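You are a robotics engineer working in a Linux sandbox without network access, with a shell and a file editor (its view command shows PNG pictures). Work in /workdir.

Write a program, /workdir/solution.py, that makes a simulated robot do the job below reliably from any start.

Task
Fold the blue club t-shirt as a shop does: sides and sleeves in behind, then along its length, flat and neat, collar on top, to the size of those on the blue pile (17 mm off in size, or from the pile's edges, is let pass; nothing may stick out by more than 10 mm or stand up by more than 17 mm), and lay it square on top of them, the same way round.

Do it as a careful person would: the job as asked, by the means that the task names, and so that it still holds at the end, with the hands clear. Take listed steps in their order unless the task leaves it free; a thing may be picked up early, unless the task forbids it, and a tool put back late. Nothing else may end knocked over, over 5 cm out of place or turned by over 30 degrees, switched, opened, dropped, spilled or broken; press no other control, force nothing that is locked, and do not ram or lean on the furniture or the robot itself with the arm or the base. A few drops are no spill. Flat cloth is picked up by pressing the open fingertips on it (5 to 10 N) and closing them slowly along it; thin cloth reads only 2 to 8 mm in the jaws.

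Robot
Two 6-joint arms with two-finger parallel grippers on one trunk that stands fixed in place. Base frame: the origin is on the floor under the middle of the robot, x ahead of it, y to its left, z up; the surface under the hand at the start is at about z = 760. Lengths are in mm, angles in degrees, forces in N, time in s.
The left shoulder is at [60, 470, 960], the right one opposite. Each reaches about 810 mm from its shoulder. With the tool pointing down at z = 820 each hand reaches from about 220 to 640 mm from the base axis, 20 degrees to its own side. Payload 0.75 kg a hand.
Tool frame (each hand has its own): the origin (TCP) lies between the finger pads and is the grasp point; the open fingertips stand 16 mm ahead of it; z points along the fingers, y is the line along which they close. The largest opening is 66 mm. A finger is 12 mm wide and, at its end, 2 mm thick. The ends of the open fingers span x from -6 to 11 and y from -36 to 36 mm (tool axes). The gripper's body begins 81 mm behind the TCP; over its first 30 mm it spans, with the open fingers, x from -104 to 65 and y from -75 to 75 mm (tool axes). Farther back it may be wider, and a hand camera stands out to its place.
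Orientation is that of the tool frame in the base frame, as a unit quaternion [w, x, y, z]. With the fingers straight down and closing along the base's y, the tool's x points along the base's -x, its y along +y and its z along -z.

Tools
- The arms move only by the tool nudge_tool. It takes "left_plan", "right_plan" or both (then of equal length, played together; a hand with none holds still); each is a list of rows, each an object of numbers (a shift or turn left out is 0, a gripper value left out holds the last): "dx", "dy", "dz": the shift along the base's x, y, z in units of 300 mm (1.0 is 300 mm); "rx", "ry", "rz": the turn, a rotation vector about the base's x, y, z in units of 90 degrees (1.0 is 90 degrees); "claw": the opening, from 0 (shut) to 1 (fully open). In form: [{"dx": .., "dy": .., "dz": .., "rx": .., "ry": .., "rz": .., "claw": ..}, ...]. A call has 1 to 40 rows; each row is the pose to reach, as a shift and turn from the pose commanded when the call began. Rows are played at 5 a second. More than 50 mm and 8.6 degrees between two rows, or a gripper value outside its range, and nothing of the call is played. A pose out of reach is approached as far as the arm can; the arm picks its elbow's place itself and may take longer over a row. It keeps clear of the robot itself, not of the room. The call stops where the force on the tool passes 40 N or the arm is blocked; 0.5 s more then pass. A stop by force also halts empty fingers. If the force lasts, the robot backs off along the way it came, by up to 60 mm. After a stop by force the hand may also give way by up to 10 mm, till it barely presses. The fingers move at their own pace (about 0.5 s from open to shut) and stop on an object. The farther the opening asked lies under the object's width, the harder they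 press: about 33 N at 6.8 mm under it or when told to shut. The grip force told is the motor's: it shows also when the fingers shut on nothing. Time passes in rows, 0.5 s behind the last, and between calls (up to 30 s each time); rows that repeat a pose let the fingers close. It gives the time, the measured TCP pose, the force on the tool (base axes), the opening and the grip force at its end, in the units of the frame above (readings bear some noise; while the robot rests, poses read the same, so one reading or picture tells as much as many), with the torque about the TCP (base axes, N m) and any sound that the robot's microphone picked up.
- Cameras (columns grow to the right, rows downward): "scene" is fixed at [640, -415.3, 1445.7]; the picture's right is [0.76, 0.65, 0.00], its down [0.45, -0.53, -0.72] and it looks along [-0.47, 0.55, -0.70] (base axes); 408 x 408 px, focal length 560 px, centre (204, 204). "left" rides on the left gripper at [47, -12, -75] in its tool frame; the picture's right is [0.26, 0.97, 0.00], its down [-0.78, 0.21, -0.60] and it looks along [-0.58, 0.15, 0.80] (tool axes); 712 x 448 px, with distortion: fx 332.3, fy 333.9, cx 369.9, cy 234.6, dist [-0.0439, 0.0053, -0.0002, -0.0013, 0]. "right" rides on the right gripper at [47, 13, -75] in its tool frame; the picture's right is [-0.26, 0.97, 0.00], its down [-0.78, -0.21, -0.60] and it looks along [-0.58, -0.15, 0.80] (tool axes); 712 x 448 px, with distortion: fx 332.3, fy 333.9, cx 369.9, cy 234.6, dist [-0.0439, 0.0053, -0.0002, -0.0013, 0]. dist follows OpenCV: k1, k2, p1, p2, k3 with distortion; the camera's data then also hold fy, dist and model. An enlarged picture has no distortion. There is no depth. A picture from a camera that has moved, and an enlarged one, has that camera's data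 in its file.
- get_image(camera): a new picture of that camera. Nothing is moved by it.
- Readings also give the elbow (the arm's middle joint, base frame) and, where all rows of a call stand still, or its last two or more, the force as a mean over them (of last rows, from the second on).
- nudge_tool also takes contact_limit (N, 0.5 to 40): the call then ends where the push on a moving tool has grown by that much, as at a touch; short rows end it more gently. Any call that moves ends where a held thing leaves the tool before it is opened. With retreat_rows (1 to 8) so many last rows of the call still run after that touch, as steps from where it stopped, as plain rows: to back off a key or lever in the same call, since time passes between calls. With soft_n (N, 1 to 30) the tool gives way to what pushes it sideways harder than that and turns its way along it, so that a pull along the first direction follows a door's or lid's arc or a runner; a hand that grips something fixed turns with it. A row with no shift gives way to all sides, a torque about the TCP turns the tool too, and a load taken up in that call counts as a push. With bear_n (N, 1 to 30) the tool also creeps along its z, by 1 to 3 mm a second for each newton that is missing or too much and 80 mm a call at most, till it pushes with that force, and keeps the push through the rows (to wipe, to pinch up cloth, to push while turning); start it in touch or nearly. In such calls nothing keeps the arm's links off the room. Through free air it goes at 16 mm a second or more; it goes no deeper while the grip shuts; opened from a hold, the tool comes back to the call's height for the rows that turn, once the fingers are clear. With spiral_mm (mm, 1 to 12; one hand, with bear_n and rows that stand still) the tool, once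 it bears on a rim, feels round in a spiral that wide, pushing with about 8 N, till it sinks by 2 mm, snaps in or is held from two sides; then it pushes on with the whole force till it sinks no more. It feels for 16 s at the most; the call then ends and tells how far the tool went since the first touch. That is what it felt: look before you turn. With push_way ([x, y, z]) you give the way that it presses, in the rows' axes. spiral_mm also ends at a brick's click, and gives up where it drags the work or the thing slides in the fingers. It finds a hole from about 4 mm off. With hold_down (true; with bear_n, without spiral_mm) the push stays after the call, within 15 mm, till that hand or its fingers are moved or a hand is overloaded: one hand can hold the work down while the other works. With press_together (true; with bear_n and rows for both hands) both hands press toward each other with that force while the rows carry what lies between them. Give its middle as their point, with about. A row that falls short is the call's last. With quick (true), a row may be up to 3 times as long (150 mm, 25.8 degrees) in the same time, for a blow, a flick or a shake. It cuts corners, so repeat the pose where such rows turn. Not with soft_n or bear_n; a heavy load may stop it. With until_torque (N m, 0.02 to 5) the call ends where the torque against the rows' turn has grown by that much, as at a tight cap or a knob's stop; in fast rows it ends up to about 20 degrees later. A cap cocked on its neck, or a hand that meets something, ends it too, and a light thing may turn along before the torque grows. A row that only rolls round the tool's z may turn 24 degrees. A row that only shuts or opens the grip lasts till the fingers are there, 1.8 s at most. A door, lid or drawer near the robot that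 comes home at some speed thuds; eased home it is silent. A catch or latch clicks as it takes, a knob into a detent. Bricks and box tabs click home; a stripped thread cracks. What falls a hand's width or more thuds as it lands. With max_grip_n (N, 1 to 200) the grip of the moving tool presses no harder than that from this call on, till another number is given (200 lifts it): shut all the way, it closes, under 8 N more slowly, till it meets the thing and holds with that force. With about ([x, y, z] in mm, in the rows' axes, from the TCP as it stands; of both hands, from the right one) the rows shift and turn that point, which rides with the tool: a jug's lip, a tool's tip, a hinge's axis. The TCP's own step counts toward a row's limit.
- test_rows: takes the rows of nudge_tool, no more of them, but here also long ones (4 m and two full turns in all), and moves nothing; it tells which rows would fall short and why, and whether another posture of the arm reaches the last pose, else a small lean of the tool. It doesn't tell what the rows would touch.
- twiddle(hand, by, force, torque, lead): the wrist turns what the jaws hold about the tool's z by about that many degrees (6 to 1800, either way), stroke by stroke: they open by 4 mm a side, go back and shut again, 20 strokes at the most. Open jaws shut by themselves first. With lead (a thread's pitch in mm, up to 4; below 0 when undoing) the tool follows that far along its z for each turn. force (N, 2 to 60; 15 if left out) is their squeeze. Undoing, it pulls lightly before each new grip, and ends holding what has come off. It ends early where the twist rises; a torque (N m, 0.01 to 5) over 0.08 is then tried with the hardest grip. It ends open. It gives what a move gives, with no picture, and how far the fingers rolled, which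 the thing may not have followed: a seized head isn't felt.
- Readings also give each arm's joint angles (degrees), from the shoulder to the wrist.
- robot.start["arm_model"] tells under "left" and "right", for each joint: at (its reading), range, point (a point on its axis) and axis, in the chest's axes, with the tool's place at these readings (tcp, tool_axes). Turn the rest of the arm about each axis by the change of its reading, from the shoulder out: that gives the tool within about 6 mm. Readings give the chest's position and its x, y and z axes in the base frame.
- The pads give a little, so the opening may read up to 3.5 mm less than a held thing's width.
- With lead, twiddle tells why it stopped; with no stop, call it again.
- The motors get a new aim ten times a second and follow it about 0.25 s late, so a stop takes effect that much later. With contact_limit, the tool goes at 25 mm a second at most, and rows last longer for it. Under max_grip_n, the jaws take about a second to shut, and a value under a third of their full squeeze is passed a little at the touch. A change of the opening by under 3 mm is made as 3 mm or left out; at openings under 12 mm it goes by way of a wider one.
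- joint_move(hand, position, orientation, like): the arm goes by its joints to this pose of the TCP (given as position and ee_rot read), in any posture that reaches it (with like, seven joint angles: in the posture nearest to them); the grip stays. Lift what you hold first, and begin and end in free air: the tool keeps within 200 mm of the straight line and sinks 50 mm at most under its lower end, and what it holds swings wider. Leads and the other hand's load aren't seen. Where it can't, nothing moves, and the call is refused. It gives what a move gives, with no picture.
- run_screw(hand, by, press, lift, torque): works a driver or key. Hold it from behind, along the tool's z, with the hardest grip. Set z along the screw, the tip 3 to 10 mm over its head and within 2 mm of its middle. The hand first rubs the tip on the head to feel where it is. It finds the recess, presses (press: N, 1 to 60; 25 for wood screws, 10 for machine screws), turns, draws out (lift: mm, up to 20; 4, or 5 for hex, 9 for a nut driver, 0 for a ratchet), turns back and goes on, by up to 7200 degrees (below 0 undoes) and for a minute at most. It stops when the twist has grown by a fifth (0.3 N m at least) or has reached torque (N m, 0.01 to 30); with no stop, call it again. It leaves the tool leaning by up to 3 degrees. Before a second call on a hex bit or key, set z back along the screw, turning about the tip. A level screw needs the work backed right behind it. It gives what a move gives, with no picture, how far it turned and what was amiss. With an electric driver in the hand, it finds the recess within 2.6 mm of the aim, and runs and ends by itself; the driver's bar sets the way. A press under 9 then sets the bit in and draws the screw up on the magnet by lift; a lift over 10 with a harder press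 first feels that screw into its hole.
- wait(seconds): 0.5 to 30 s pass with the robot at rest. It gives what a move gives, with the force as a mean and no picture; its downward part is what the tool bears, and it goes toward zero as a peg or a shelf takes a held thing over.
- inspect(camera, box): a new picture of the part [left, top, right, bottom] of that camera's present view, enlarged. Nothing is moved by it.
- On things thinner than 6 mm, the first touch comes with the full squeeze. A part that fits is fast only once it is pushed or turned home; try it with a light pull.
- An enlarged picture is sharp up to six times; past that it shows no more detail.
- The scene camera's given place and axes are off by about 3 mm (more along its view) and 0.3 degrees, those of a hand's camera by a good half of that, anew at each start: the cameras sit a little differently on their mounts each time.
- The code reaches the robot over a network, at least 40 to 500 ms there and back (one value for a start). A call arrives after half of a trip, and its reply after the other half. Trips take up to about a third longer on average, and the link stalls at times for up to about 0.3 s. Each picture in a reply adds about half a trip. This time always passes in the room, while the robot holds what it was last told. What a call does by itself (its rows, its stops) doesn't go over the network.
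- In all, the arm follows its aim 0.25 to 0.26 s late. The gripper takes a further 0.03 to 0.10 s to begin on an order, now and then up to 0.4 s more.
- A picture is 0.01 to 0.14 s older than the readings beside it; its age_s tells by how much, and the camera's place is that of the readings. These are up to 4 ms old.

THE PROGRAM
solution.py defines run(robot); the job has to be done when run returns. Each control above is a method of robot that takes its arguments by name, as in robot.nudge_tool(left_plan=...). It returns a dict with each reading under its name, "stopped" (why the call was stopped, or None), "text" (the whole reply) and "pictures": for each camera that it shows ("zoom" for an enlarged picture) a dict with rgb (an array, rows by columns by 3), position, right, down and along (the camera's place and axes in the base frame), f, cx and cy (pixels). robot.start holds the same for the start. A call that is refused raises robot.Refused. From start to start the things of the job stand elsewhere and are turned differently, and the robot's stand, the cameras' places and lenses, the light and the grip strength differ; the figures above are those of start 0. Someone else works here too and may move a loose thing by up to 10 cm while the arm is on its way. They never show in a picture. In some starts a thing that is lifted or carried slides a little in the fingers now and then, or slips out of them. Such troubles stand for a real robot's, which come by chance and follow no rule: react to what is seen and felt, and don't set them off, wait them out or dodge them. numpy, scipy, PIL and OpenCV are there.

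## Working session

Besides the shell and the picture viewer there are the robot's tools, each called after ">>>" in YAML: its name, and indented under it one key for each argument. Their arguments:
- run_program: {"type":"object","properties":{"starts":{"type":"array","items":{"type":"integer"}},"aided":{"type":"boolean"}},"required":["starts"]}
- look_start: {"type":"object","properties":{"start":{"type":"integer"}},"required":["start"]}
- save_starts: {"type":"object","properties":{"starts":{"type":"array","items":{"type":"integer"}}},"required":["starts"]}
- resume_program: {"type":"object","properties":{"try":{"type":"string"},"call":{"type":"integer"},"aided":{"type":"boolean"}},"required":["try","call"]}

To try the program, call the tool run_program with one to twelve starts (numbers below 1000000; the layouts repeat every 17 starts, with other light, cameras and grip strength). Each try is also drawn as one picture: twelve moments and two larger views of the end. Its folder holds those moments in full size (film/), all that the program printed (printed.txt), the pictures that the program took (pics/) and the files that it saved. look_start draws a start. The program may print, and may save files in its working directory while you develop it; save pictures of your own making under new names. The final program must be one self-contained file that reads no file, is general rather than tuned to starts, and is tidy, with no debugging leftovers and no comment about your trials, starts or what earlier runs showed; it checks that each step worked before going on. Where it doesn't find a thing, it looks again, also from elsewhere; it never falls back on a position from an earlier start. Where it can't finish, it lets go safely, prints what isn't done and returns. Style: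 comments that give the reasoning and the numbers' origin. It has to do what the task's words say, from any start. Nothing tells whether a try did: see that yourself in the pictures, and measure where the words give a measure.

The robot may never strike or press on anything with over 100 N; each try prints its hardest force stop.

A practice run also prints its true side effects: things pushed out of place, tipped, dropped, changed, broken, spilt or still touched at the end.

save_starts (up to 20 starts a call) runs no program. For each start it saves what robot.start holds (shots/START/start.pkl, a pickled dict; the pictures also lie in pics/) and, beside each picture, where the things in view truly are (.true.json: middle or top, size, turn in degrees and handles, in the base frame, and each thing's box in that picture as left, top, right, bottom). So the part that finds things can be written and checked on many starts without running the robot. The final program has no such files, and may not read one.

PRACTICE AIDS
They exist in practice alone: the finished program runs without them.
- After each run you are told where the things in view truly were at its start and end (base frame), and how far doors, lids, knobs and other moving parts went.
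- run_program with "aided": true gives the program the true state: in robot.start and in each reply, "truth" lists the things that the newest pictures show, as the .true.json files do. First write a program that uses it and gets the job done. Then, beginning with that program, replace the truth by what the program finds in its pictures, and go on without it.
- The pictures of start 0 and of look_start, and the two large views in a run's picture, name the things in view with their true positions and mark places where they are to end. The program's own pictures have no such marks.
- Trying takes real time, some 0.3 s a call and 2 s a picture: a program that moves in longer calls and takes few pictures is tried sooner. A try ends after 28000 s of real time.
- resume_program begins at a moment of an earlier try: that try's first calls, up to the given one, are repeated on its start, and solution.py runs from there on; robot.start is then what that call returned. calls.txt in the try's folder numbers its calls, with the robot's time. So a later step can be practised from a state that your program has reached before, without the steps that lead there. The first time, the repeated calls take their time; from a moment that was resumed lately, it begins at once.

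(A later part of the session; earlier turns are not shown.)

```bash
cd /workdir && cat src/e_cloth.py
```

```text
# ---------------------------------------------------------------- handling cloth

# Hand poses (x, y, height, facing, lean) whose pictures together show the whole work place,
# and those that show the pile's side of the table.
OVER_SHIRT = {"left": (325, 195, 420, -60, 0), "right": (350, -445, 435, 105, -12)}
OVER_PILE = {"left": (290, 400, 420, -15, -4), "right": (374, -300, 400, 10, -8)}
LEAST_AREA = 18000.0   # mm2; even folded, the shirt covers more than twice that


def outlook(places, ahead=0.0):
    return {hand: Pose(at((x + ahead, y), height), tool_axes(facing, lean), JAWS)
            for hand, (x, y, height, facing, lean) in places.items()}


def both(opening):
    return dict.fromkeys(HANDS, opening)


class Bench:
    """The table with the pile on it, and the plain moves of work with cloth."""

    def __init__(self, robot):
        self.rig = Rig(robot)
        self.edge = self.pile = self.sight = None
        self.loaded = False   # whether the shirt has been let go on the pile

    def look_round(self):
        """Map the table, and find its edge, the pile and the shirt."""
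        rig, pictures = self.rig, self.rig.robot.start["pictures"]
        views = [View(pictures["scene"], "scene")] + [rig.view(hand, pictures[hand]) for hand in HANDS]
        for places in (OVER_PILE, OVER_SHIRT):
            rig.go(outlook(places))
            views += [rig.look(hand) for hand in HANDS]
        rig.map = TableMap(views)
        for hand, view in zip(HANDS, views[-2:]):
            rig.arms[hand].note(view)
        self.edge = table_edge(views)
        self.set_pile(find_pile(views[-4:]))
        if self.pile is None:
            self.see_pile()
        self.survey()

    def set_pile(self, frame):
        self.pile = frame
        for arm in self.rig.arms.values():
            arm.pile = frame

    def look(self, hands):
        """Pictures from these hands; what they show of the cover for the first time extends the map."""
        views = [self.rig.look(hand) for hand in hands]
        for view in views:
            if view.located:
                self.rig.map.add(view, only_new=True)
        return views

    def see_pile(self):
        """Find the pile afresh from above: where it was last seen, or before the left arm; then to either side."""
        last, left = self.pile, self.rig.arms["left"]
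        middle = np.array([self.edge + 230, 300.0]) if last is None else last.origin
        for aside in (0, 110, -110):
            views = []
            for turn in (40, -40):
                self.rig.go({"left": left.gaze(at(middle + (0, aside), PILE_TOP), turn, -15, 420)})
                views += self.look(["left"])
            dump_views('pile%d' % _LOG['calls'], views, pile=last and (last.origin, last.angle))  #D
            frame = find_loaded_pile(views, last) if self.loaded else find_pile(views)
            print('DBG pile', frame and pose_of(frame), pile_truth())  #D
            if frame is not None and (last is None or abs(wrap(frame.angle - last.angle)) < 45):
                return self.set_pile(frame)
        raise Trouble("the pile is not in view")

    def survey(self, height=6.0):
        """Look from above at the shirt, whose widest part is so high; if little of it shows, from elsewhere too."""
        views = []
        for poses in (outlook(OVER_SHIRT, 0.9 * max(0.0, self.edge - 240)), outlook(OVER_PILE)):
            self.rig.go(poses)
            views += self.look(HANDS)
            self.sight = Sight(views, self.pile, height)
            if self.sight.area > LEAST_AREA:
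                break

    def stances(self, grips, spin=0.0, most=MOST_TURN, height=0.0):
        """Poses for pinches (for each hand a spot, and the way that the ridge is to run) after which the
        wrists can still turn by `spin`; None if they are out of reach."""
        if any(spot is None for spot, _ in grips.values()):
            return None
        turns = (-MOST_TURN - min(spin, 0), most - max(spin, 0))
        return self.rig.stances({hand: (at(spot, height), ridge, turns) for hand, (spot, ridge) in grips.items()})

    def take(self, choose, openings, least=0.3, height=1.5):
        """Pinch the cloth at the poses that `choose` picks from the sight; a miss is followed by a fresh look."""
        for miss in range(3):
            poses = choose()
            if poses is None:
                raise Trouble("the cloth is out of reach")
            if self.pinch(poses, openings, height - 2 * miss):
                if all(least < self.rig.arms[hand].opening < 22 for hand in poses):
                    return
                self.let_go(openings)
            self.survey(self.sight.height)
        raise Trouble("the fingers got no hold of the cloth")

    def pinch(self, poses, openings, height):
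        """Shut the fingers on the table at these poses, unless a look from close by shows the shirt moved."""
        rig = self.rig
        rig.go({**outlook(OVER_PILE), **{hand: pose.shifted(UP * 75, JAWS) for hand, pose in poses.items()}})
        if not all([self.sight.agrees(rig.look(hand), self.pile, pose.tip) for hand, pose in poses.items()]):
            print('DBG moved')  #D
            return False
        rig.go({hand: pose.shifted(UP * (height + 26), openings[hand]) for hand, pose in poses.items()})
        for above in (20.0, 0.0):
            rig.settle({hand: pose.tip + UP * (height + above) for hand, pose in poses.items()}, tries=1)
        rig.grip(dict.fromkeys(poses, 0.0))
        print('DBG pinch', {h: (rig.pose(h).tip - p.tip, rig.arms[h].opening, round(p.facing()), round(np.degrees(np.arccos(min(1, -p.axes[2, 2]))))) for h, p in poses.items()})  #D
        return True

    def check_hold(self, hands):
        for hand in hands:
            if self.rig.arms[hand].opening < 0.2:   # empty jaws read 0, two layers of cloth about 2
                raise Trouble("the cloth has slipped from the %s hand" % hand)

    def let_go(self, openings):
        self.rig.grip(openings)
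        self.rig.go({hand: self.rig.pose(hand).shifted(UP * 90) for hand in openings})

    def park(self):
        """Take the hands up and clear of the work."""
        try:
            self.rig.go(outlook(OVER_PILE))
        except Trouble:
            for hand, pose in outlook(OVER_PILE).items():
                self.rig.swing(hand, pose)

    def put_down(self):
        """After a mishap: let go. If the shirt hangs, one hand first lowers it onto the free part of the table."""
        rig = self.rig
        hanging = [hand for hand in HANDS if 0.2 <= rig.arms[hand].opening < 22 and rig.pose(hand).tip[2] > TABLE_Z + 100]
        carrier = hanging[-1] if hanging else None
        with suppress(Trouble):
            self.let_go({hand: 40.0 for hand in HANDS if hand != carrier})
            if carrier:
                rig.go({**outlook(OVER_PILE), carrier: rig.pose(carrier)})
                spot = (self.edge + 150, -100.0 if carrier == "left" else -220.0)
                rig.go(*({carrier: rig.arms[carrier].upright(at(spot, height))} for height in (380, 35)))
        if carrier:
            with suppress(Trouble):
                self.let_go({carrier: 40.0})

    def lay_line(self, leftward=False):
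        """Hang the shirt from the right hand and lay it in a line across the table: its farthest corner comes to lie free."""
        rig, ends = self.rig, np.array([(self.edge + 150, 15.0), (self.edge + 170, -505.0)])
        start, end = ends[::-1] if leftward else ends
        lifted = rig.pose("right").shifted(UP * 100)
        rig.go({"right": lifted}, {"right": Pose(at(start, 540), tool_axes(5))}, stay=3)
        self.check_hold(["right"])
        rig.go(*({"right": Pose(tip, tool_axes(5))} for tip in (at(start, 510), at(end + unit(start - end) * 60, 30), at(end, 18))))
        self.let_go({"right": 30.0})
        self.survey()


class Hold:
    """The shirt in both hands. Moves are given in a frame that goes with the shirt, and the wrists turn with it.

    A place is (frame, d, n, height); each of the last three is one number, or one for each hand.
    """

    def __init__(self, bench, frame):
        self.bench, self.rig, self.angle = bench, bench.rig, frame.angle
        poses = [self.rig.pose(hand) for hand in HANDS]
        self.d, self.n = frame.local([pose.tip for pose in poses]).T
        self.axes = poses[0].axes, tool_axes(poses[1].facing())   # the right hand leans only as its reach demands
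        straights = [bearing(pose.tip - self.rig.arms[hand].shoulder) for hand, pose in zip(HANDS, poses)]
        self.facings = [straight + wrap(pose.facing() - straight) for straight, pose in zip(straights, poses)]

    def grips(self, frame, *place):
        """For each hand: the hand's name, its arm, where its fingertips are, and its turn."""
        for hand, facing, d, n, height in zip(HANDS, self.facings, *(np.broadcast_to(value, 2) for value in place)):
            arm, tip = self.rig.arms[hand], at(frame((d, n)), height)
            turn = facing + wrap(frame.angle - self.angle) - bearing(tip - arm.shoulder)
            yield hand, arm, tip, np.clip(turn, -MOST_TURN, MOST_TURN)

    def poses(self, *place):
        return {hand: arm.upright(tip, None, turn) for hand, arm, tip, turn in self.grips(*place)}

    def cupped(self, frame, d, n, height, share=0.0, tilt=0.0):
        """Poses in which the hands lean as they did at the pinch, and by `tilt` backward; by `share` of it
        they cup what hangs from them."""
        slack, yaw, roll = np.array([20, 15, 25]) * share
        poses = {}
        grips = self.grips(frame, d, n + (slack / 2, -slack / 2), height)
        for (hand, arm, tip, _), facing, axes, side in zip(grips, self.facings, self.axes, (1, -1)):
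            turned = wrap(frame.angle - self.angle) + side * yaw
            pose = Pose(tip, tipped(tipped(rot(UP * np.radians(turned)) @ axes, frame.angle + 90 * side, roll), frame.angle + 180, tilt))
            # The right wrist comes near its end over the pile; there it lags behind the shirt's turn.
            lag = max(0.0, bearing(tip - arm.shoulder) - MOST_TURN - 6 - (facing + turned + wrap(pose.facing() - facing - turned)))
            poses[hand] = Pose(tip, pose.axes @ rot(UP * -np.radians(lag)))
        return poses

    def move(self, *places, **options):
        self.rig.go(*(self.poses(*place) for place in places), linked=True, **options)
        self.bench.check_hold(HANDS)

    def lower(self, *places, step=18.0):
        """The same, slowly, and ending just at the last place with the fingertips level if they can be."""
        last = self.rig.stances({hand: (tip, bearing(tip - arm.shoulder) + turn, np.clip((turn - 30, turn + 30), -MOST_TURN, MOST_TURN))
                                 for hand, arm, tip, turn in self.grips(*places[-1])}) or self.poses(*places[-1])
        self.rig.go(*(self.poses(*place) for place in places[:-1]), last, linked=True, step=step)
        self.rig.settle({hand: pose.tip for hand, pose in last.items()}, 2.5, 1)
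        print('DBG lowered', {h: (self.rig.pose(h).tip - p.tip, self.rig.arms[h].opening, round(p.facing()), round(np.degrees(np.arccos(min(1, -p.axes[2, 2]))))) for h, p in last.items()})  #D
        self.bench.check_hold(HANDS)
```

```bash
cd /workdir && cat src/f_fold.py
```

```text
# ---------------------------------------------------------------- spreading and folding

HALF_WIDTH = 92.0
PACKET_LENGTH = 222.0
HEM_PINCH, SHOULDER = np.array([12.0, 149.0]), np.array([361.0, 158.0])
DOWN_SLEEVE = unit(SLEEVE_TIP - SHIRT[4])
SHOULDER_BITE = 60.0
HEM_GAP = 21.0
FAR_ARC = ((0.92, (28, 42)), ((0.55, 0.5), (52, 92)), (0, (62, 108)), (-0.55, (42, 72)), (-1, (10, 19)))
LAST_ROUND = 2400.0
GIVE_UP = 3200.0


class Folder(Bench):
    """Spreads the shirt and folds it on the table."""

    spreads = 0   # how often it has been spread from a heap

    def left_bound(self):
        """The y up to which the shirt and the left hand may go without touching the pile."""
        return min(self.pile(PILE_OUTLINE)[:, 1].min() - 55, 60.0)

    def line_out(self, pick, leftward=False):
        """Lay the shirt in a line, from the first tip that `pick` names and the right hand reaches."""
        def choose():
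            return first(self.stances({"right": (spot, bearing(out))}) for spot, out in pick())

        self.take(choose, {"right": 42.0})
        self.lay_line(leftward)
        snapshot(self, 'line', state=False)  #D

    def line_ends(self):
        return self.stances({hand: (spot, bearing(out)) for hand, (spot, out) in zip(HANDS, self.sight.ends())})

    def diagonal(self):
        """A shirt that was laid by both sleeves has its hem flat and far: the poses that take the hem's
        left corner, or the side as near to it as the arm reaches, and the right sleeve. Else None."""
        lie = Lie(self.sight, cut(SHIRT, (200, 0), (1, 0)))
        print('DBG T', round(lie.misfit, 1), round(lie.frame.angle))  #D
        if lie.misfit > 4.5 or abs(wrap(lie.frame.angle - 180)) > 30:
            return None
        tip, out = self.sight.tip(heading(-110))
        spots = (lie.frame((d, -HEM_PINCH[1] + 4)) for d in np.arange(HEM_PINCH[0], 150, 8))
        return first(self.stances({"left": (spot, -40), "right": (tip, bearing(out))}, 40) for spot in spots)

    def open_out(self, choose):
        """Take the shirt by two far tips and lay it toward the robot: a sleeve comes to lie flat on the far side."""
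        self.take(choose, both(36.0))
        left, right = (self.rig.pose(hand).tip[:2] for hand in HANDS)
        lying, laid = Frame(left, bearing(right - left)), Frame((max(self.edge + 20, 270.0), self.left_bound()), -90)
        hold = Hold(self, lying)
        d = hold.d
        hold.move((lying, d, 0, 70), (laid, d, 365, 370), stay=3)
        hold.move((laid, d, 365, 345), (laid, d, 30, 32), (laid, d, 0, 20), step=30)
        self.let_go(both(30.0))
        self.survey()
        snapshot(self, 'open')  #D

    def hem_spots(self, frame, radius, inset=0.0):
        """Where to pinch the hem's far corner, then spots farther in for an arm that falls short;
        none if the corner isn't within `radius` of its place."""
        corner = np.array([0, SHIRT_SIDE])
        found = self.sight.corner(frame(corner), unit((-1, 1)) @ frame.axes, radius)
        return [] if found is None else [found + (HEM_PINCH - corner + (inset, -by)) @ frame.axes for by in (0, 10, 20, 30)]

    def far_side(self):
        """The lie of a far side that is flat, with its hem on the left, and the poses that take it; else None."""
        lie, side = flat_side(self.sight) or (None, 0)
        if lie is None:   # the sleeve may be rumpled, and yet the body lie flat and square
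            lie = Lie(self.sight, between(200, -60))
            print('DBG second', round(lie.misfit, 1), lie.front, round(lie.frame.angle))  #D
            side = int(lie.misfit < 6.2 and abs(wrap(lie.frame.angle + 90)) < 25)
        if side == 1 and abs(wrap(lie.frame.angle + 90)) < 75:
            frame = lie.frame
            shoulder = frame(SHOULDER + DOWN_SLEEVE * SHOULDER_BITE / 2), frame.angle + bearing(DOWN_SLEEVE) - 90
            poses = first(self.stances({"left": (spot, frame.angle), "right": shoulder}, wrap(-90 - frame.angle))
                          for spot in self.hem_spots(frame, 120))
            return poses and (lie, poses)
        return None

    def turn_over(self):
        """Hang the shirt by the hem's corner and the shoulder of its far side and lay it toward the robot.

        If it comes to lie on its face, that side is folded over at once, and True is returned.
        """
        lies = []

        def choose():
            lie, poses = self.far_side() or (None, None)
            lies.append(lie)
            return poses

        openings = {"left": 34.0, "right": SHOULDER_BITE}
        self.take(choose, openings)
        lying, fold = lies[-1].frame, lies[-1].front
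        # Once it is folded, the left hand has to reach the hem's far corner, and both hands need room side by side.
        place = (max(self.edge + 106, 400.0), np.interp(self.edge, (295, 340), (0, 14))) if fold else (max(self.edge + 140, 400.0), 40.0)
        laid = Frame((place[0], min(place[1], self.left_bound())), -90)
        hold = Hold(self, lying)
        d = HEM_PINCH[0] + np.array([0, min(SHOULDER[0] - HEM_PINCH[0] + 3, np.ptp(hold.d) + 40)])
        print('DBG side hold', hold.d, hold.n, d, 'lying', round(lying.angle), fold)  #D
        middle = Frame((lying((0, SHIRT_SIDE)) + laid((0, 215))) / 2, -90 + wrap(lying.angle + 90) / 2)
        drop = np.array([0, 24])
        hold.move((lying, hold.d, hold.n - drop, 60), (middle, d, 0, 250 + drop), (laid, d, (215, 270), 405 + drop), stay=3)
        lay = (laid, d, (215, 270), 385 + drop), (laid, d, 185, 288 + drop), (laid, d, -70, 65 + drop)
        if fold:
            hold.move(*lay, (laid, d, (-122, -140), (40, 55)), step=25)
            more = np.array([8.0 * (abs(wrap(lying.angle + 90)) < 10), 0])
            hold.lower(*((laid, d - (0, 10 * share), n + more * share, height) for share, n, height in
                         ((0.3, (-90, -88), (42, 62)), (0.7, (-60, -35), (32, 50)), (1, (-42, 0), (20, 34)), (1, (-36, -4), (10, 13)))))
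            dbg_hang(self, 'over', at(laid((200, 0)), 30), 240)  #D
        else:
            hold.move(*lay, (laid, d, -135 - drop, 20), step=25)
        self.let_go(openings)
        self.survey()
        snapshot(self, 'turn')  #D
        return fold

    def near_fold(self, frame):
        """How far from the shirt's middle the near fold lies, at the hem and at the sleeve's tip, and how crooked it is."""
        ds = np.arange(20.0, 380, 10)
        widths = np.array([self.sight.reach(frame((d, -HALF_WIDTH)), -frame.axes[1], 45) + HALF_WIDTH for d in ds])
        line = np.polyfit(ds, widths, 1)
        return np.polyval(line, (HEM_PINCH[0], SLEEVE_TIP[0])), np.abs(widths - np.polyval(line, ds)).max()

    def half_folded(self):
        """The lie of the shirt on its face with a neat near fold; None if it lies otherwise."""
        lie = Lie(self.sight, between(200, -70))
        widths, crooked = self.near_fold(lie.frame)
        print('DBG half', round(lie.misfit, 1), lie.front, lie.frame.origin, round(lie.frame.angle), widths, round(crooked))  #D
        neat = lie.misfit < 4.7 and np.abs(widths - (82, 88)).max() < 20 and crooked < 12
        return lie if neat and not lie.front else None

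    def loose_tips(self):
        """The tip that stands off from the line last held, as hanging from that one unrolls the rest; then others."""
        sight = self.sight
        (left, _), (right, _) = sight.ends()
        way = across(unit(left - right))
        off = (sight.points - left) @ way
        return [sight.tip(way * np.sign(off.max() + off.min()))] + self.right_tips()

    def right_tips(self):
        return [self.sight.tip(heading(way), 18) for way in (-90, -135, 180)]

    def sleeve_tips(self):
        """The tip of a sleeve that lies flat, if there is one."""
        lie, side = flat_side(self.sight) or (None, 0)
        return [(lie.frame((SLEEVE_TIP - (3, 14)) * (1, side)), np.array([0, side]) @ lie.frame.axes)] if lie else []

    def take_off(self):
        """Lay the shirt from the pile on the table again, by what hangs down onto the table or else by its middle."""
        spots = iter(self.pile([(40, -40), (-30, -40), (0, 20)]))

        def choose():
            spot = next(spots)
            return self.stances({"right": (spot, bearing(spot - self.rig.arms["right"].shoulder[:2]))}, height=PILE_TOP)

        if self.sight.area > LEAST_AREA / 2:
            self.line_out(self.right_tips)
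        else:
            self.take(choose, {"right": 42.0}, height=4.0)
            self.lay_line()
        self.loaded, self.spreads = False, 0
        snapshot(self, 'off', state=False)  #D
        self.see_pile()
        self.survey()

    def open_up(self):
        """From any heap: lay it in a line, in another from that line's free end, and then flat by both ends."""
        if self.loaded or self.sight.area < LEAST_AREA:
            self.take_off()
        if self.sleeve_tips():
            self.line_out(lambda: self.sleeve_tips() + self.right_tips())
        elif self.spreads % 2:
            self.line_out(self.loose_tips, leftward=True)
        else:
            self.line_out(self.loose_tips if self.spreads else self.right_tips)
            self.line_out(lambda: self.sight.ends())
        self.spreads += 1
        self.open_out(self.line_ends)

    def fold_near(self):
        """Work the shirt on, by what lies flat of it, till it lies face down with its near side folded in."""
        for _ in range(7):
            if self.rig.clock > GIVE_UP:
                break
            if self.far_side():
                if self.turn_over() and self.half_folded():
                    return
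            elif self.diagonal():
                self.open_out(self.diagonal)
            else:
                self.open_up()
        raise Trouble("the shirt has not come to lie flat")

    def fold_far(self):
        """Roll the far side over, low, by the hem's corner and the sleeve's tip, till the strip is as wide as the pile."""
        frames = []

        def choose():
            lie = self.half_folded()
            if lie is None:
                raise Trouble("the near fold has come undone")
            frame = lie.frame
            frames.append(frame)
            tip = self.sight.corner(frame(SLEEVE_TIP), unit((0.2, 1)) @ frame.axes, 55)
            sleeve = None if tip is None else tip + (-5, -8) @ frame.axes, frame.angle
            return first(self.stances({"left": (spot, frame.angle), "right": sleeve}) for spot in self.hem_spots(frame, 32, 5))

        self.take(choose, both(32.0))
        frame = frames[-1]
        hold = Hold(self, frame)
        d, fold = hold.d + (-1, 4), np.clip((169, 177) - self.near_fold(frame)[0], (68, 70), (88, 105)) + (14, 19)
        print('DBG far', 'hold', hold.d, hold.n, 'fold', fold)  #D
        flap = hold.n - fold
        hold.lower(*((frame, d, fold + flap * np.array(share), height) for share, height in FAR_ARC))
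        self.rig.grip({"left": 30.0, "right": 20.0})
        self.rig.go(*({hand: self.rig.pose(hand).shifted(np.r_[-frame.axes[1] * on, up]) for hand, (on, up) in zip(HANDS, ways)}
                      for ways in (((3, 14), (14, 4)), ((6, 40), (36, 6)), ((8, 95), (44, 90)))), step=14, fine=True)
        self.survey(8.0)
        snapshot(self, 'strip')  #D

    def sides(self, frame, ds):
        """The n of the folded shirt's two sides at each d: the right one, then the left one."""
        return np.array([[side * (self.sight.reach(frame((d, side * 85)), frame.axes[1] * side, 50) + 85) for side in (-1, 1)] for d in ds])

    def end(self, frame, d, way, ns):
        """The d of the folded shirt's end near `d` at each n; `way` is 1 toward the collar, else -1."""
        return np.array([d + way * self.sight.reach(frame((d, n)), frame.axes[0] * way, 55) for n in ns])

    def centred(self, frame, ds):
        """The frame moved onto the line midway between the sides."""
        slope, offset = np.polyfit(ds, self.sides(frame, ds).mean(1), 1)
        return Frame(frame((0, offset)), frame.angle + np.degrees(slope))

    def strip(self):
        """The frame of the shirt with both sides folded in, from the middle of its hem; its collar is on the right."""
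        frame = Lie(self.sight, between(86, -86), whole=True).frame
        frame = frame if abs(wrap(frame.angle + 90)) < 90 else Frame(frame((SHIRT_LENGTH - 10, 0)), frame.angle + 180)
        ds = np.arange(20, 381, 20)
        frame = self.centred(frame, ds)
        sides, ns = self.sides(frame, ds), np.arange(-60, 61, 10)
        print('DBG strip', frame.origin, round(frame.angle), 'widths', np.ptp(sides, axis=1)[::3], 'hem', self.end(frame, 0, -1, ns)[::3], 'collar', self.end(frame, 410, 1, np.arange(-75, 76, 15)))  #D
        if np.abs(sides).max() > 103 or np.abs(sides[ds > 200]).min() < 70 or np.ptp(sides[0]) < 135:
            raise Trouble("the sides are not folded in straight")
        return frame

    def fold_hem(self):
        """Lift the hem, draw the strip toward the middle of the table by it, and lay the hem on the shoulders."""
        frames = []

        def choose():
            frame = self.strip()
            frames.append(frame)
            ns = self.sides(frame, (15, 25, 35)).mean(0) + (16, -16)
            return self.stances({hand: (frame((d + 12, n)), frame.angle + 90) for hand, d, n in zip(HANDS, self.end(frame, 0, -1, ns), ns)})

        self.take(choose, both(34.0), 1.2)
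        lying, ns, ds = frames[-1], np.arange(-75.0, 76, 5), np.arange(320.0, 385, 4)
        ends = self.end(lying, 410, 1, ns)
        shoulders, top = np.vstack([np.c_[ends, ns]] + [np.c_[ds, side] for side in self.sides(lying, ds).T]), ends.mean()
        hold = Hold(self, lying)
        # The pinch that lies farther in has less cloth below it; both must pull alike, or the strip swerves.
        n, ahead = hold.n + (-2, 2), hold.d - hold.d.mean()
        # The packet is to lie as far to the right as the left hand can bring the hem.
        reach = lying([(top - HEM_GAP - by, n[0]) for by in range(300)]) - self.rig.arms["left"].shoulder[:2]
        drawn = np.argmax((np.linalg.norm(reach, axis=1) < 718) & (reach[:, 1] > -675))
        laid = Frame(lying((-drawn, 0)), lying.angle)
        print('DBG hem', 'hold', hold.d, hold.n, 'laid', laid.origin, laid.angle, 'top', top)  #D
        hold.move((lying, hold.d, n, 45), (lying, ahead - 25, n, 120), (laid, 92 + 0.7 * ahead, n, 190 - 0.7 * ahead), step=22, stay=1)
        hold.move(*((laid, d, n, height - 0.7 * ahead) for d, height in ((125, 178), (200, 150), (280, 110))), step=22)
        views = self.look(HANDS)
        dump_views('hemmid', views, laid=(laid.origin, laid.angle), edge=self.edge, shoulders=shoulders)  #D
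        laid, _ = follow(laid, shoulders, views, 5.0, np.mgrid[-45:46:1.5, -45:46:3].reshape(2, -1).T)
        land = top - HEM_GAP - ahead / 2
        hold.lower((laid, land - 25, n - 4, 60), (laid, land, n - 4, 22), step=22)
        self.let_go(both(34.0))
        self.survey(8.0)
        snapshot(self, 'packet')  #D

    def packet(self, slack=0.0):
        """The frame of the folded shirt, from the middle of its fold toward the collar, and its length."""
        box = mirrored([(0, 90), (PACKET_LENGTH - 10, 90)])
        frame = Lie(self.sight, box, whole=True).frame
        frame = Frame(frame(box.mean(0)), -90 + wrap(2 * (frame.angle + 90)) / 2)
        ds, ns = np.arange(-80, 71, 10), np.arange(-60, 61, 10)
        frame = self.centred(frame, ds)
        fold, collar, sides = self.end(frame, -110, -1, ns), self.end(frame, 110, 1, ns), self.sides(frame, ds)
        print('DBG packet', frame.origin, round(frame.angle), 'width', np.ptp(sides, axis=1)[::3], 'fold', fold[::3], 'collar', collar)  #D
        length = collar.max() - fold.mean()
        if abs(length - 217) > 16 + slack or np.abs(sides).max() > 105 + slack:
            raise Trouble("the folded shirt is not of the pile's size")
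        return Frame(frame((fold.mean(), 0)), frame.angle), length
```

```bash
cd /workdir && cat src/g_pile.py src/h_stack.py; cat exp.py 2>/dev/null || cat src/exp.py
```

```text
# ---------------------------------------------------------------- the pile

SHARPEST = 0.24   # degrees a millimetre: two fingertips steer the pile round a radius of 240 mm


def pushed(poses, face, length, turn):
    """Where piles (rows of x, y, angle) get by an arc; `face` is the push's way from the collar's, in degrees."""
    way = np.radians(poses[..., 2] + face + turn / 2)
    return poses + np.stack(np.broadcast_arrays(length * np.cos(way), length * np.sin(way), turn), -1)


def points_of(poses, points):
    """Points of the pile for each of many poses: an array of poses by points by x and y."""
    cos, sin = (f(np.radians(poses[:, 2:])) for f in (np.cos, np.sin))
    d, n = np.asarray(points, float).T
    return np.stack([poses[:, :1] + d * cos - n * sin, poses[:, 1:2] + d * sin + n * cos], -1)


def push_spot(poses, face, gap):
    """Where the fingertips stand to push these piles, so far off their side."""
    way = np.radians(poses[..., 2] + face)
    half = np.where(face % 180, PILE_WIDTH, PILE_LENGTH) / 2 + 8   # the lower shirt stands out a little
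    return poses[..., :2] - np.stack([np.cos(way), np.sin(way)], -1) * np.expand_dims(half + gap, -1)


def least_lean(outward, loaded):
    """The fingertips lead a push. Where it goes toward the shoulder (`outward` is the cosine) they may trail,
    which gives more reach, unless the hand would then meet the shirt on the pile."""
    return 10.0 if loaded else np.minimum(30.0 * outward, 10.0)


def pose_of(frame):
    return np.r_[frame.origin, wrap(frame.angle)]


class Mover(Folder):
    """Slides the pile to where both hands reach it, and back."""

    home = None   # the pile's x, y and angle before the first push

    def overreach(self, poses, face, loaded):
        """By how much these pushes are out of reach of level fingertips; tilted, one would push the upper shirt alone."""
        left, way = self.rig.arms["left"], np.radians(poses[:, 2] + face)
        arm, way = push_spot(poses, face, 0) - left.shoulder[:2], np.c_[np.cos(way), np.sin(way)]
        along = np.sum(arm * way, 1)
        leans = np.radians(least_lean(along / np.linalg.norm(arm, axis=1), loaded)), np.radians(45)
        back = np.clip(along, *((left.hand + TIP[2]) * np.sin(lean) for lean in leans))
        return np.maximum(np.linalg.norm(arm - way * back[:, None], axis=1) - (left.upper + left.fore - 14), 0)

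    def push(self, face, length, turn):
        """Push the pile along an arc with both open fingertips, low on one of its sides."""
        rig, start, left = self.rig, pose_of(self.pile), self.rig.arms["left"]

        def place(share, gap):
            pile = pushed(start, face, length * share, turn * share)
            return push_spot(pile, face, gap), pile[2] + face

        # Pushing toward its own shoulder the hand goes backward, as the wrist can't roll that far.
        turns = [wrap(way - bearing(spot - left.shoulder[:2])) for spot, way in (place(share, 0) for share in (0, 0.5, 1))]
        backward = np.abs(turns).max() > 125
        # The tips must meet the lower shirt, or the upper one slides on it. Pushing outward, the soft arm sags.
        lowest = max(3.0, 5 + 5 * heading(turns[1])[0])

        def behind(share, gap, height):
            spot, way = place(share, gap)
            leans = np.array(sorted(np.arange(least_lean(heading(turns[1])[0], self.loaded), 46, 2.0), key=lambda lean: abs(lean - 20)))
            axes = tool_axes(way + 180 * backward, -leans if backward else leans)
            return {"left": Pose(at(spot, height), axes[np.argmax(np.minimum(left.spare(at(spot, height), axes), 0))], JAWS)}

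        def low():
            """The height for the hand's present tilt, after a look at the cover."""
            located = rig.look("left").located
            print('DBG low', located, rig.pose("left").tip, round(lowest, 1), round(33 * rig.pose("left").axes[2, 1], 1))  #D
            return lowest + JAWS / 2 * abs(rig.pose("left").axes[2, 1])

        done = 0.0
        self.set_pile(None)   # it is no obstacle now
        with suppress(Trouble):   # if the push is stopped, the next look at the pile tells how far it has got
            rig.go(behind(0, 35, 120), behind(0, 35, 55))
            low()
            rig.go(behind(0, 35, 24), step=12)
            height = low()
            rig.settle({"left": behind(0, 28, height + 1)["left"].tip}, 2, 1)
            for part in np.array_split(np.linspace(0, 1, 2 + int(length / 20)), 1 + int(length / 80)):
                rig.go(*(behind(share, 0, height) for share in part), step=8, fine=True)
                height, done = low(), part[-1]
        end = pushed(start, face, length * done, turn * done)
        print('DBG pushed', face, length, turn, end, 'done', done)  #D
        self.set_pile(Frame(end[:2], end[2]))
        back = np.r_[-heading(end[2] + face), 0.0]
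        rig.go(*({"left": rig.pose("left").shifted(back * away + UP * up)} for away, up in ((22, 8), (35, 120))))
        self.see_pile()

    def next_push(self, miss, right_bound, faces):
        """The first of the one or two pushes that leave the least `miss` (mm, for rows of poses). The pile is
        kept on the table, left of `right_bound`, and no farther out than it stood, where other things lie."""
        box = mirrored([(-111, 92), (111, 92)])
        farthest = points_of(self.home[None], box)[..., 0].max() + 10

        def trespass(poses):
            x, y = points_of(poses, box).T
            return 5 * np.max([self.edge + 8 - x.min(0), x.max(0) - farthest, right_bound - y.min(0), 0 * x[0]], 0)

        legs = np.array([(face, length, length * SHARPEST * steer) for face in faces
                         for length in np.arange(0, 310, 10.0) for steer in np.linspace(-1, 1, 9 if length else 1)])
        sides, moved = legs[:, 0], legs[:, 1] > 0

        def outcomes(pose):
            """Where each leg takes the pile from this pose, and what it costs."""
            ends = pushed(pose, *legs.T)
            far = np.maximum(*(self.overreach(poses, sides, self.loaded) for poses in (np.broadcast_to(pose, ends.shape), ends)))
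            return ends, 0.02 * legs[:, 1] + 0.05 * np.abs(legs[:, 2]) + moved * (9 + np.maximum(far - 10, 0)) + trespass(ends)

        first, costs = outcomes(pose_of(self.pile))
        for i in np.flatnonzero(moved):
            ends, more = outcomes(first[i])
            costs[i] += np.min(more + miss(ends))
        return legs[moved][np.argmin(costs[moved])]

    def fetch_pile(self):
        """Bring the pile within the right hand's reach, about square to the robot and clear of the shirt."""
        shoulder, shirt = self.rig.arms["right"].shoulder[:2], self.sight.points[:, 1].max()

        def miss(poses, slack=0.0):
            far = 0.8 * (np.linalg.norm(points_of(poses, [(112, -80)])[:, 0] - shoulder, axis=1) - 740)
            near = 255 - points_of(poses, mirrored([(-140, 78)]))[..., 0].min(1)
            askew = 3 * (np.abs(wrap(poses[:, 2] - 2)) - 3)
            stranded = 0.9 * self.overreach(poses, 90, True)   # the left hand has to get behind it again
            return np.maximum(np.array([far, near, askew, stranded]) - slack, 0).sum(0)

        self.see_pile()
        if self.home is None:
            self.home = pose_of(self.pile)
        for pushes in range(6):
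            if miss(pose_of(self.pile)[None], 26.0)[0] <= 0:
                return
            if pushes < 5:
                self.push(*self.next_push(miss, shirt + 30, SIDES))
        raise Trouble("the pile could not be brought within reach")

    def bring_home(self):
        """Slide the pile back to where it stood; it is not pushed at its collar, where the shirt would ruck up."""
        def miss(poses):
            return np.linalg.norm(poses[:, :2] - self.home[:2], axis=1) + 1.2 * np.abs(wrap(poses[:, 2] - self.home[2]))

        for pushes in range(7):
            if self.home is None or miss(pose_of(self.pile)[None])[0] <= 26 + 2 * pushes:
                return
            if pushes < 6:
                try:
                    self.push(*self.next_push(miss, -100.0, (0, 90, 270)))
                except Trouble:
                    self.park()
                    self.see_pile()
        raise Trouble("the pile could not be slid back")

# ---------------------------------------------------------------- onto the pile

# The pile's shirts reach so far from their middle toward the collar, the left, the fold and the right (mm).
PILE_REACH = np.array([112.0, 94.0, 114.0, 94.0])
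SHIRT_THICKNESS = PILE_TOP / 2
MOST_OFF, MOST_TAG, MOST_RISE = 17.0, 10.0, 17.0   # the task's limits: size and edges, sticking out, standing up
# A picture that shows none of what is sought may also end in an empty array or a fit that fails.
MISHAPS = (Trouble, ValueError, IndexError, cv2.error)


class Botched(Trouble):
    """The shirt lies on the pile, but not as asked; it has to be folded anew."""


class Stacker(Mover):
    """Lays the folded shirt on the pile, and checks it there."""

    def stack(self):
        """Hang the packet by the corners of its fold and lay it on the pile, toward the robot, with the collar trailing."""
        packets = []

        def choose():
            frame, length = self.packet(slack=10.0)
            packets.append((frame, length))
            ns = self.sides(frame, (25, 35, 45)).mean(0) + (18, -18)
            spots = [frame((np.median(self.end(frame, 0, -1, n * np.linspace(0.55, 1, 7))) + 13, n)) for n in ns]
            # On so thick a packet the fingertips ride up, and by 7 mm away from their shoulder.
            spots = [spot + 7 * unit(self.rig.arms[hand].shoulder[:2] - spot) for hand, spot in zip(HANDS, spots)]
            print('DBG spots', frame.local(spots).round().tolist())  #D
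            return self.stances({hand: (spot, frame.angle + 90) for hand, spot in zip(HANDS, spots)},
                                wrap(self.pile.angle + 180 - frame.angle) + 35, 90)

        def carry(*places, **options):
            self.rig.go(*(hold.cupped(frame, d, n, *rest) for frame, d, *rest in places), linked=True, **options)
            self.check_hold(HANDS)

        self.packet()
        self.fetch_pile()
        self.survey(8.0)
        snapshot(self, 'ready')  #D
        self.take(choose, both(42.0), 2.9, 1.0)
        lying, length = packets[-1]
        hold = Hold(self, lying)
        # The pinch that lies farther in has less cloth below it: that hand stays lower, and nearer the collar.
        n, ahead, free = hold.n + (-2, 2), hold.d - hold.d.mean(), length - 8
        print('DBG flip hold', hold.d, hold.n, 'length', length)  #D
        # The frame of the landing: from the fingertips' last place, away from the collar.
        laid = Frame(self.pile((hold.d.mean() + 11 - length / 2, 0)), self.pile.angle + 180)
        middle = Frame((lying((0.3 * free, 0)) + laid((-free, 0))) / 2, lying.angle + wrap(laid.angle - lying.angle) / 2)
        high = PILE_TOP + free + 20 - ahead
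        carry((lying, hold.d, 45), (lying, 0.17 * free + 0.7 * ahead, 0.6 * free - 0.7 * ahead), (lying, 0.28 * free, 0.9 * free - ahead),
              (lying, 0.3 * free, high), (middle, 0, high, 1, 20), (laid, -225, high - 4, 1, 20), step=22, stay=2)
        dbg_hang(self, 'hang')  #D
        way = (-235, 205, 1), (-228, 165, 1), (-190, 150, 1), (-130, 128, 1), (-75, 95, 1), (-30, 55, 0.5), (0, np.array([19, 23]), 0.2)
        carry(*((laid, d - ahead * max(1 + d / 200, 0), PILE_TOP + height - ahead * np.minimum(height / 200, 1), cup, 20)
                for d, height, cup in way), step=18)
        print('DBG landed', {h: (self.pile.local(self.rig.pose(h).tip), self.rig.pose(h).tip[2] - 802, self.rig.pose(h).axes[:, 2], round(self.rig.pose(h).facing())) for h in HANDS})  #D
        dbg_hang(self, 'landed', at(self.pile((-60, 0)), 60), 150)  #D
        self.loaded = True
        self.rig.grip(both(22.0))
        self.rig.go(*({hand: self.rig.pose(hand).shifted(np.r_[laid.axes[0] * out, up], 30.0) for hand in HANDS}
                      for out, up in ((12, 5), (26, 10), (40, 18), (50, 35), (52, 90))), step=14, fine=True)

    def examine(self):
        """The shirt on the pile, seen twice from above and from both sides."""
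        rig, pile, left = self.rig, self.pile, self.rig.arms["left"]
        park, views = outlook(OVER_PILE)["right"], []
        for turn in (-125, 0):
            rig.go({"left": left.gaze(at(pile.origin, PILE_TOP + 25), turn, -26, 400), "right": park})
            views += self.look(["left"])
        low = at((self.edge + 130, min(pile.origin[1] - 300, -60)), 40)
        low = Pose(low, tool_axes(bearing(pile.origin - low[:2]), 38), JAWS)
        rig.go({"left": Pose(at(pile((0, 270)), 230), tool_axes(pile.angle - 100, 15), JAWS), "right": low.shifted(UP * 150, JAWS)})
        views += self.look(HANDS)
        rig.go({"right": low})
        views += self.look(["right"])
        rig.go({"right": low.shifted(UP * 150, JAWS)}, {"right": park})
        exam_report(self, views)  #D
        return Stacked(views, pile)

    def nudge(self, way, along, start, end):
        """Push the shirt on the pile in by one edge, from `start` to `end`; `way` points out of that edge."""
        rig, pile, out = self.rig, self.pile, heading(way)
        straight = bearing(pile(out * end) - rig.arms["left"].shoulder[:2])
        facing = straight + wrap(2 * (pile.angle + way - straight)) / 2

        def beside(far, above=0.0):
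            return {"left": Pose(at(pile(out * (far + 7) + across(out) * along), PILE_TOP + 4 + above), tool_axes(facing), 56.0)}

        end -= 15   # the cloth gives by that much before it slides
        rig.go(beside(start + 18, 85))
        rig.look("left")
        rig.go(beside(start + 16))
        rig.settle({"left": beside(start + 10)["left"].tip}, 1.5, 1)
        rig.go(beside(end), step=8, fine=True)
        rig.settle({"left": beside(end)["left"].tip}, 1.5, 1)
        print('DBG nudged', way, along, start, end, pile.local(rig.pose("left").tip), rig.pose("left").tip[2] - 760)  #D
        rig.go(beside(end + 14, 4), beside(start + 10, 85), fine=True)

    def square_up(self):
        """Check the shirt on the pile against the task's measures; where it lies off the middle, push it there."""
        # The pictures are good to some millimetres, which are kept in hand till time gets short.
        margin = np.interp(self.rig.clock, (0.4 * LAST_ROUND, LAST_ROUND), (4.0, 0.0))
        for nudges in range(3):
            seen = self.examine()
            over = seen.reach - PILE_REACH
            if seen.askew is None or abs(seen.askew) > 12 - margin:
                raise Botched("the shirt's print does not lie square as the pile's does")
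            if seen.height > SHIRT_THICKNESS + MOST_RISE + 1.5 * (4 - margin):
                raise Botched("the shirt stands up by %.0f mm" % (seen.height - SHIRT_THICKNESS))
            if np.abs(over[:2] + over[2:]).max() > MOST_OFF + 1 - margin:
                raise Botched("the shirt's size is off the pile's by %s mm" % (over[:2] + over[2:]))
            if np.abs(over).max() <= MOST_OFF - 1.25 * margin and seen.tags.max() <= MOST_TAG - margin / 2:
                return
            # How far each side is to go in. The collar can't be pushed: it would ruck up.
            shifts = np.maximum((over - np.roll(over, 2)) / 2, seen.tags - 4) * (0, 1, 1, 1)
            side = np.argmax(shifts)
            if nudges == 2 or shifts[side] < 4:
                break
            way = SIDES[side]
            self.nudge(way, np.clip(seen.farthest(way), -55, 55) * (way != 180), seen.reach[side], seen.reach[side] - shifts[side])
        raise Botched("the shirt's edges are off the pile's by %s mm" % over)

    def recover(self):
        """After a mishap: let go, take the hands away, and see where things are."""
        self.put_down()
        self.park()
        if not self.loaded:
            with suppress(Trouble):
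                self.see_pile()
        self.survey()
        snapshot(self, 'trouble', state=False)  #D

    def work(self):
        """Do the steps in turn. Each begins by checking that the shirt lies as it needs it, so a step that has
        failed is tried once more; after that the shirt is spread again."""
        steps = (self.open_up, self.fold_near, self.fold_far, self.fold_hem, self.stack, self.square_up)
        step, failed, upset = 0, None, False
        step = getattr(self, 'first', 0)  #D
        while step < len(steps):
            try:
                if upset:
                    self.recover()
                upset = False
                steps[step]()
                step += 1
            except MISHAPS as mishap:
                print("%s: %s" % (steps[step].__name__.replace("_", " "), mishap))
                dbg_trouble(mishap)  #D
                upset = True
                if step >= 2 and failed != step and not isinstance(mishap, Botched):
                    failed = step
                elif self.rig.clock > (LAST_ROUND if self.loaded else GIVE_UP):
                    raise
                else:
                    step, failed = int(step >= 2), None


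def run(robot):
    job = Stacker(robot)
    try:
        job.look_round()
        job.work()
    except MISHAPS as mishap:
        print("Not done: the shirt does not lie folded on the pile as asked (%s)." % mishap)
        job.put_down()
    try:
        job.bring_home()
    except MISHAPS as mishap:
        print("Not done: the pile is not back in its place (%s)." % mishap)
    with suppress(Trouble):
        job.park()
GIVE_UP=540; LAST_ROUND=430
_ll=Bench.lay_line
def lay_line(self,*a):
    _ll(self,*a)
    if start_no() in (87,90,94,97,99,101) and self.home is None:
        try: self.fetch_pile()
        finally: self.survey()
Bench.lay_line=lay_line
_sq=Stacker.square_up
def square_up(self):
    global LAST_ROUND
    LAST_ROUND=5000
    try: _sq(self); print('ACCEPTED t=%d'%self.rig.clock)
    finally: LAST_ROUND=430
    if self.rig.clock<430: raise Botched('again for practice')
Stacker.square_up=square_up
_st=Stacker.stack
def stack(self):
    if self.rig.clock>640: raise SystemError('enough')
    _st(self)
Stacker.stack=stack
_nu=Stacker.nudge
def nudge(self,*a):
    if self.rig.clock>720: raise SystemError('enough')
    _nu(self,*a)
Stacker.nudge=nudge
_run=run
def run(robot):
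    _LOG['model']={k:robot.start[k] for k in ('arm_model','chest position')}
    home=Stacker.bring_home
    def bh(self):
        if self.rig.clock<640: home(self); self.look(['left']); shirt_report(self,'home')
    Stacker.bring_home=bh
    try: _run(Spy(robot))
    except SystemError: print('enough')
```

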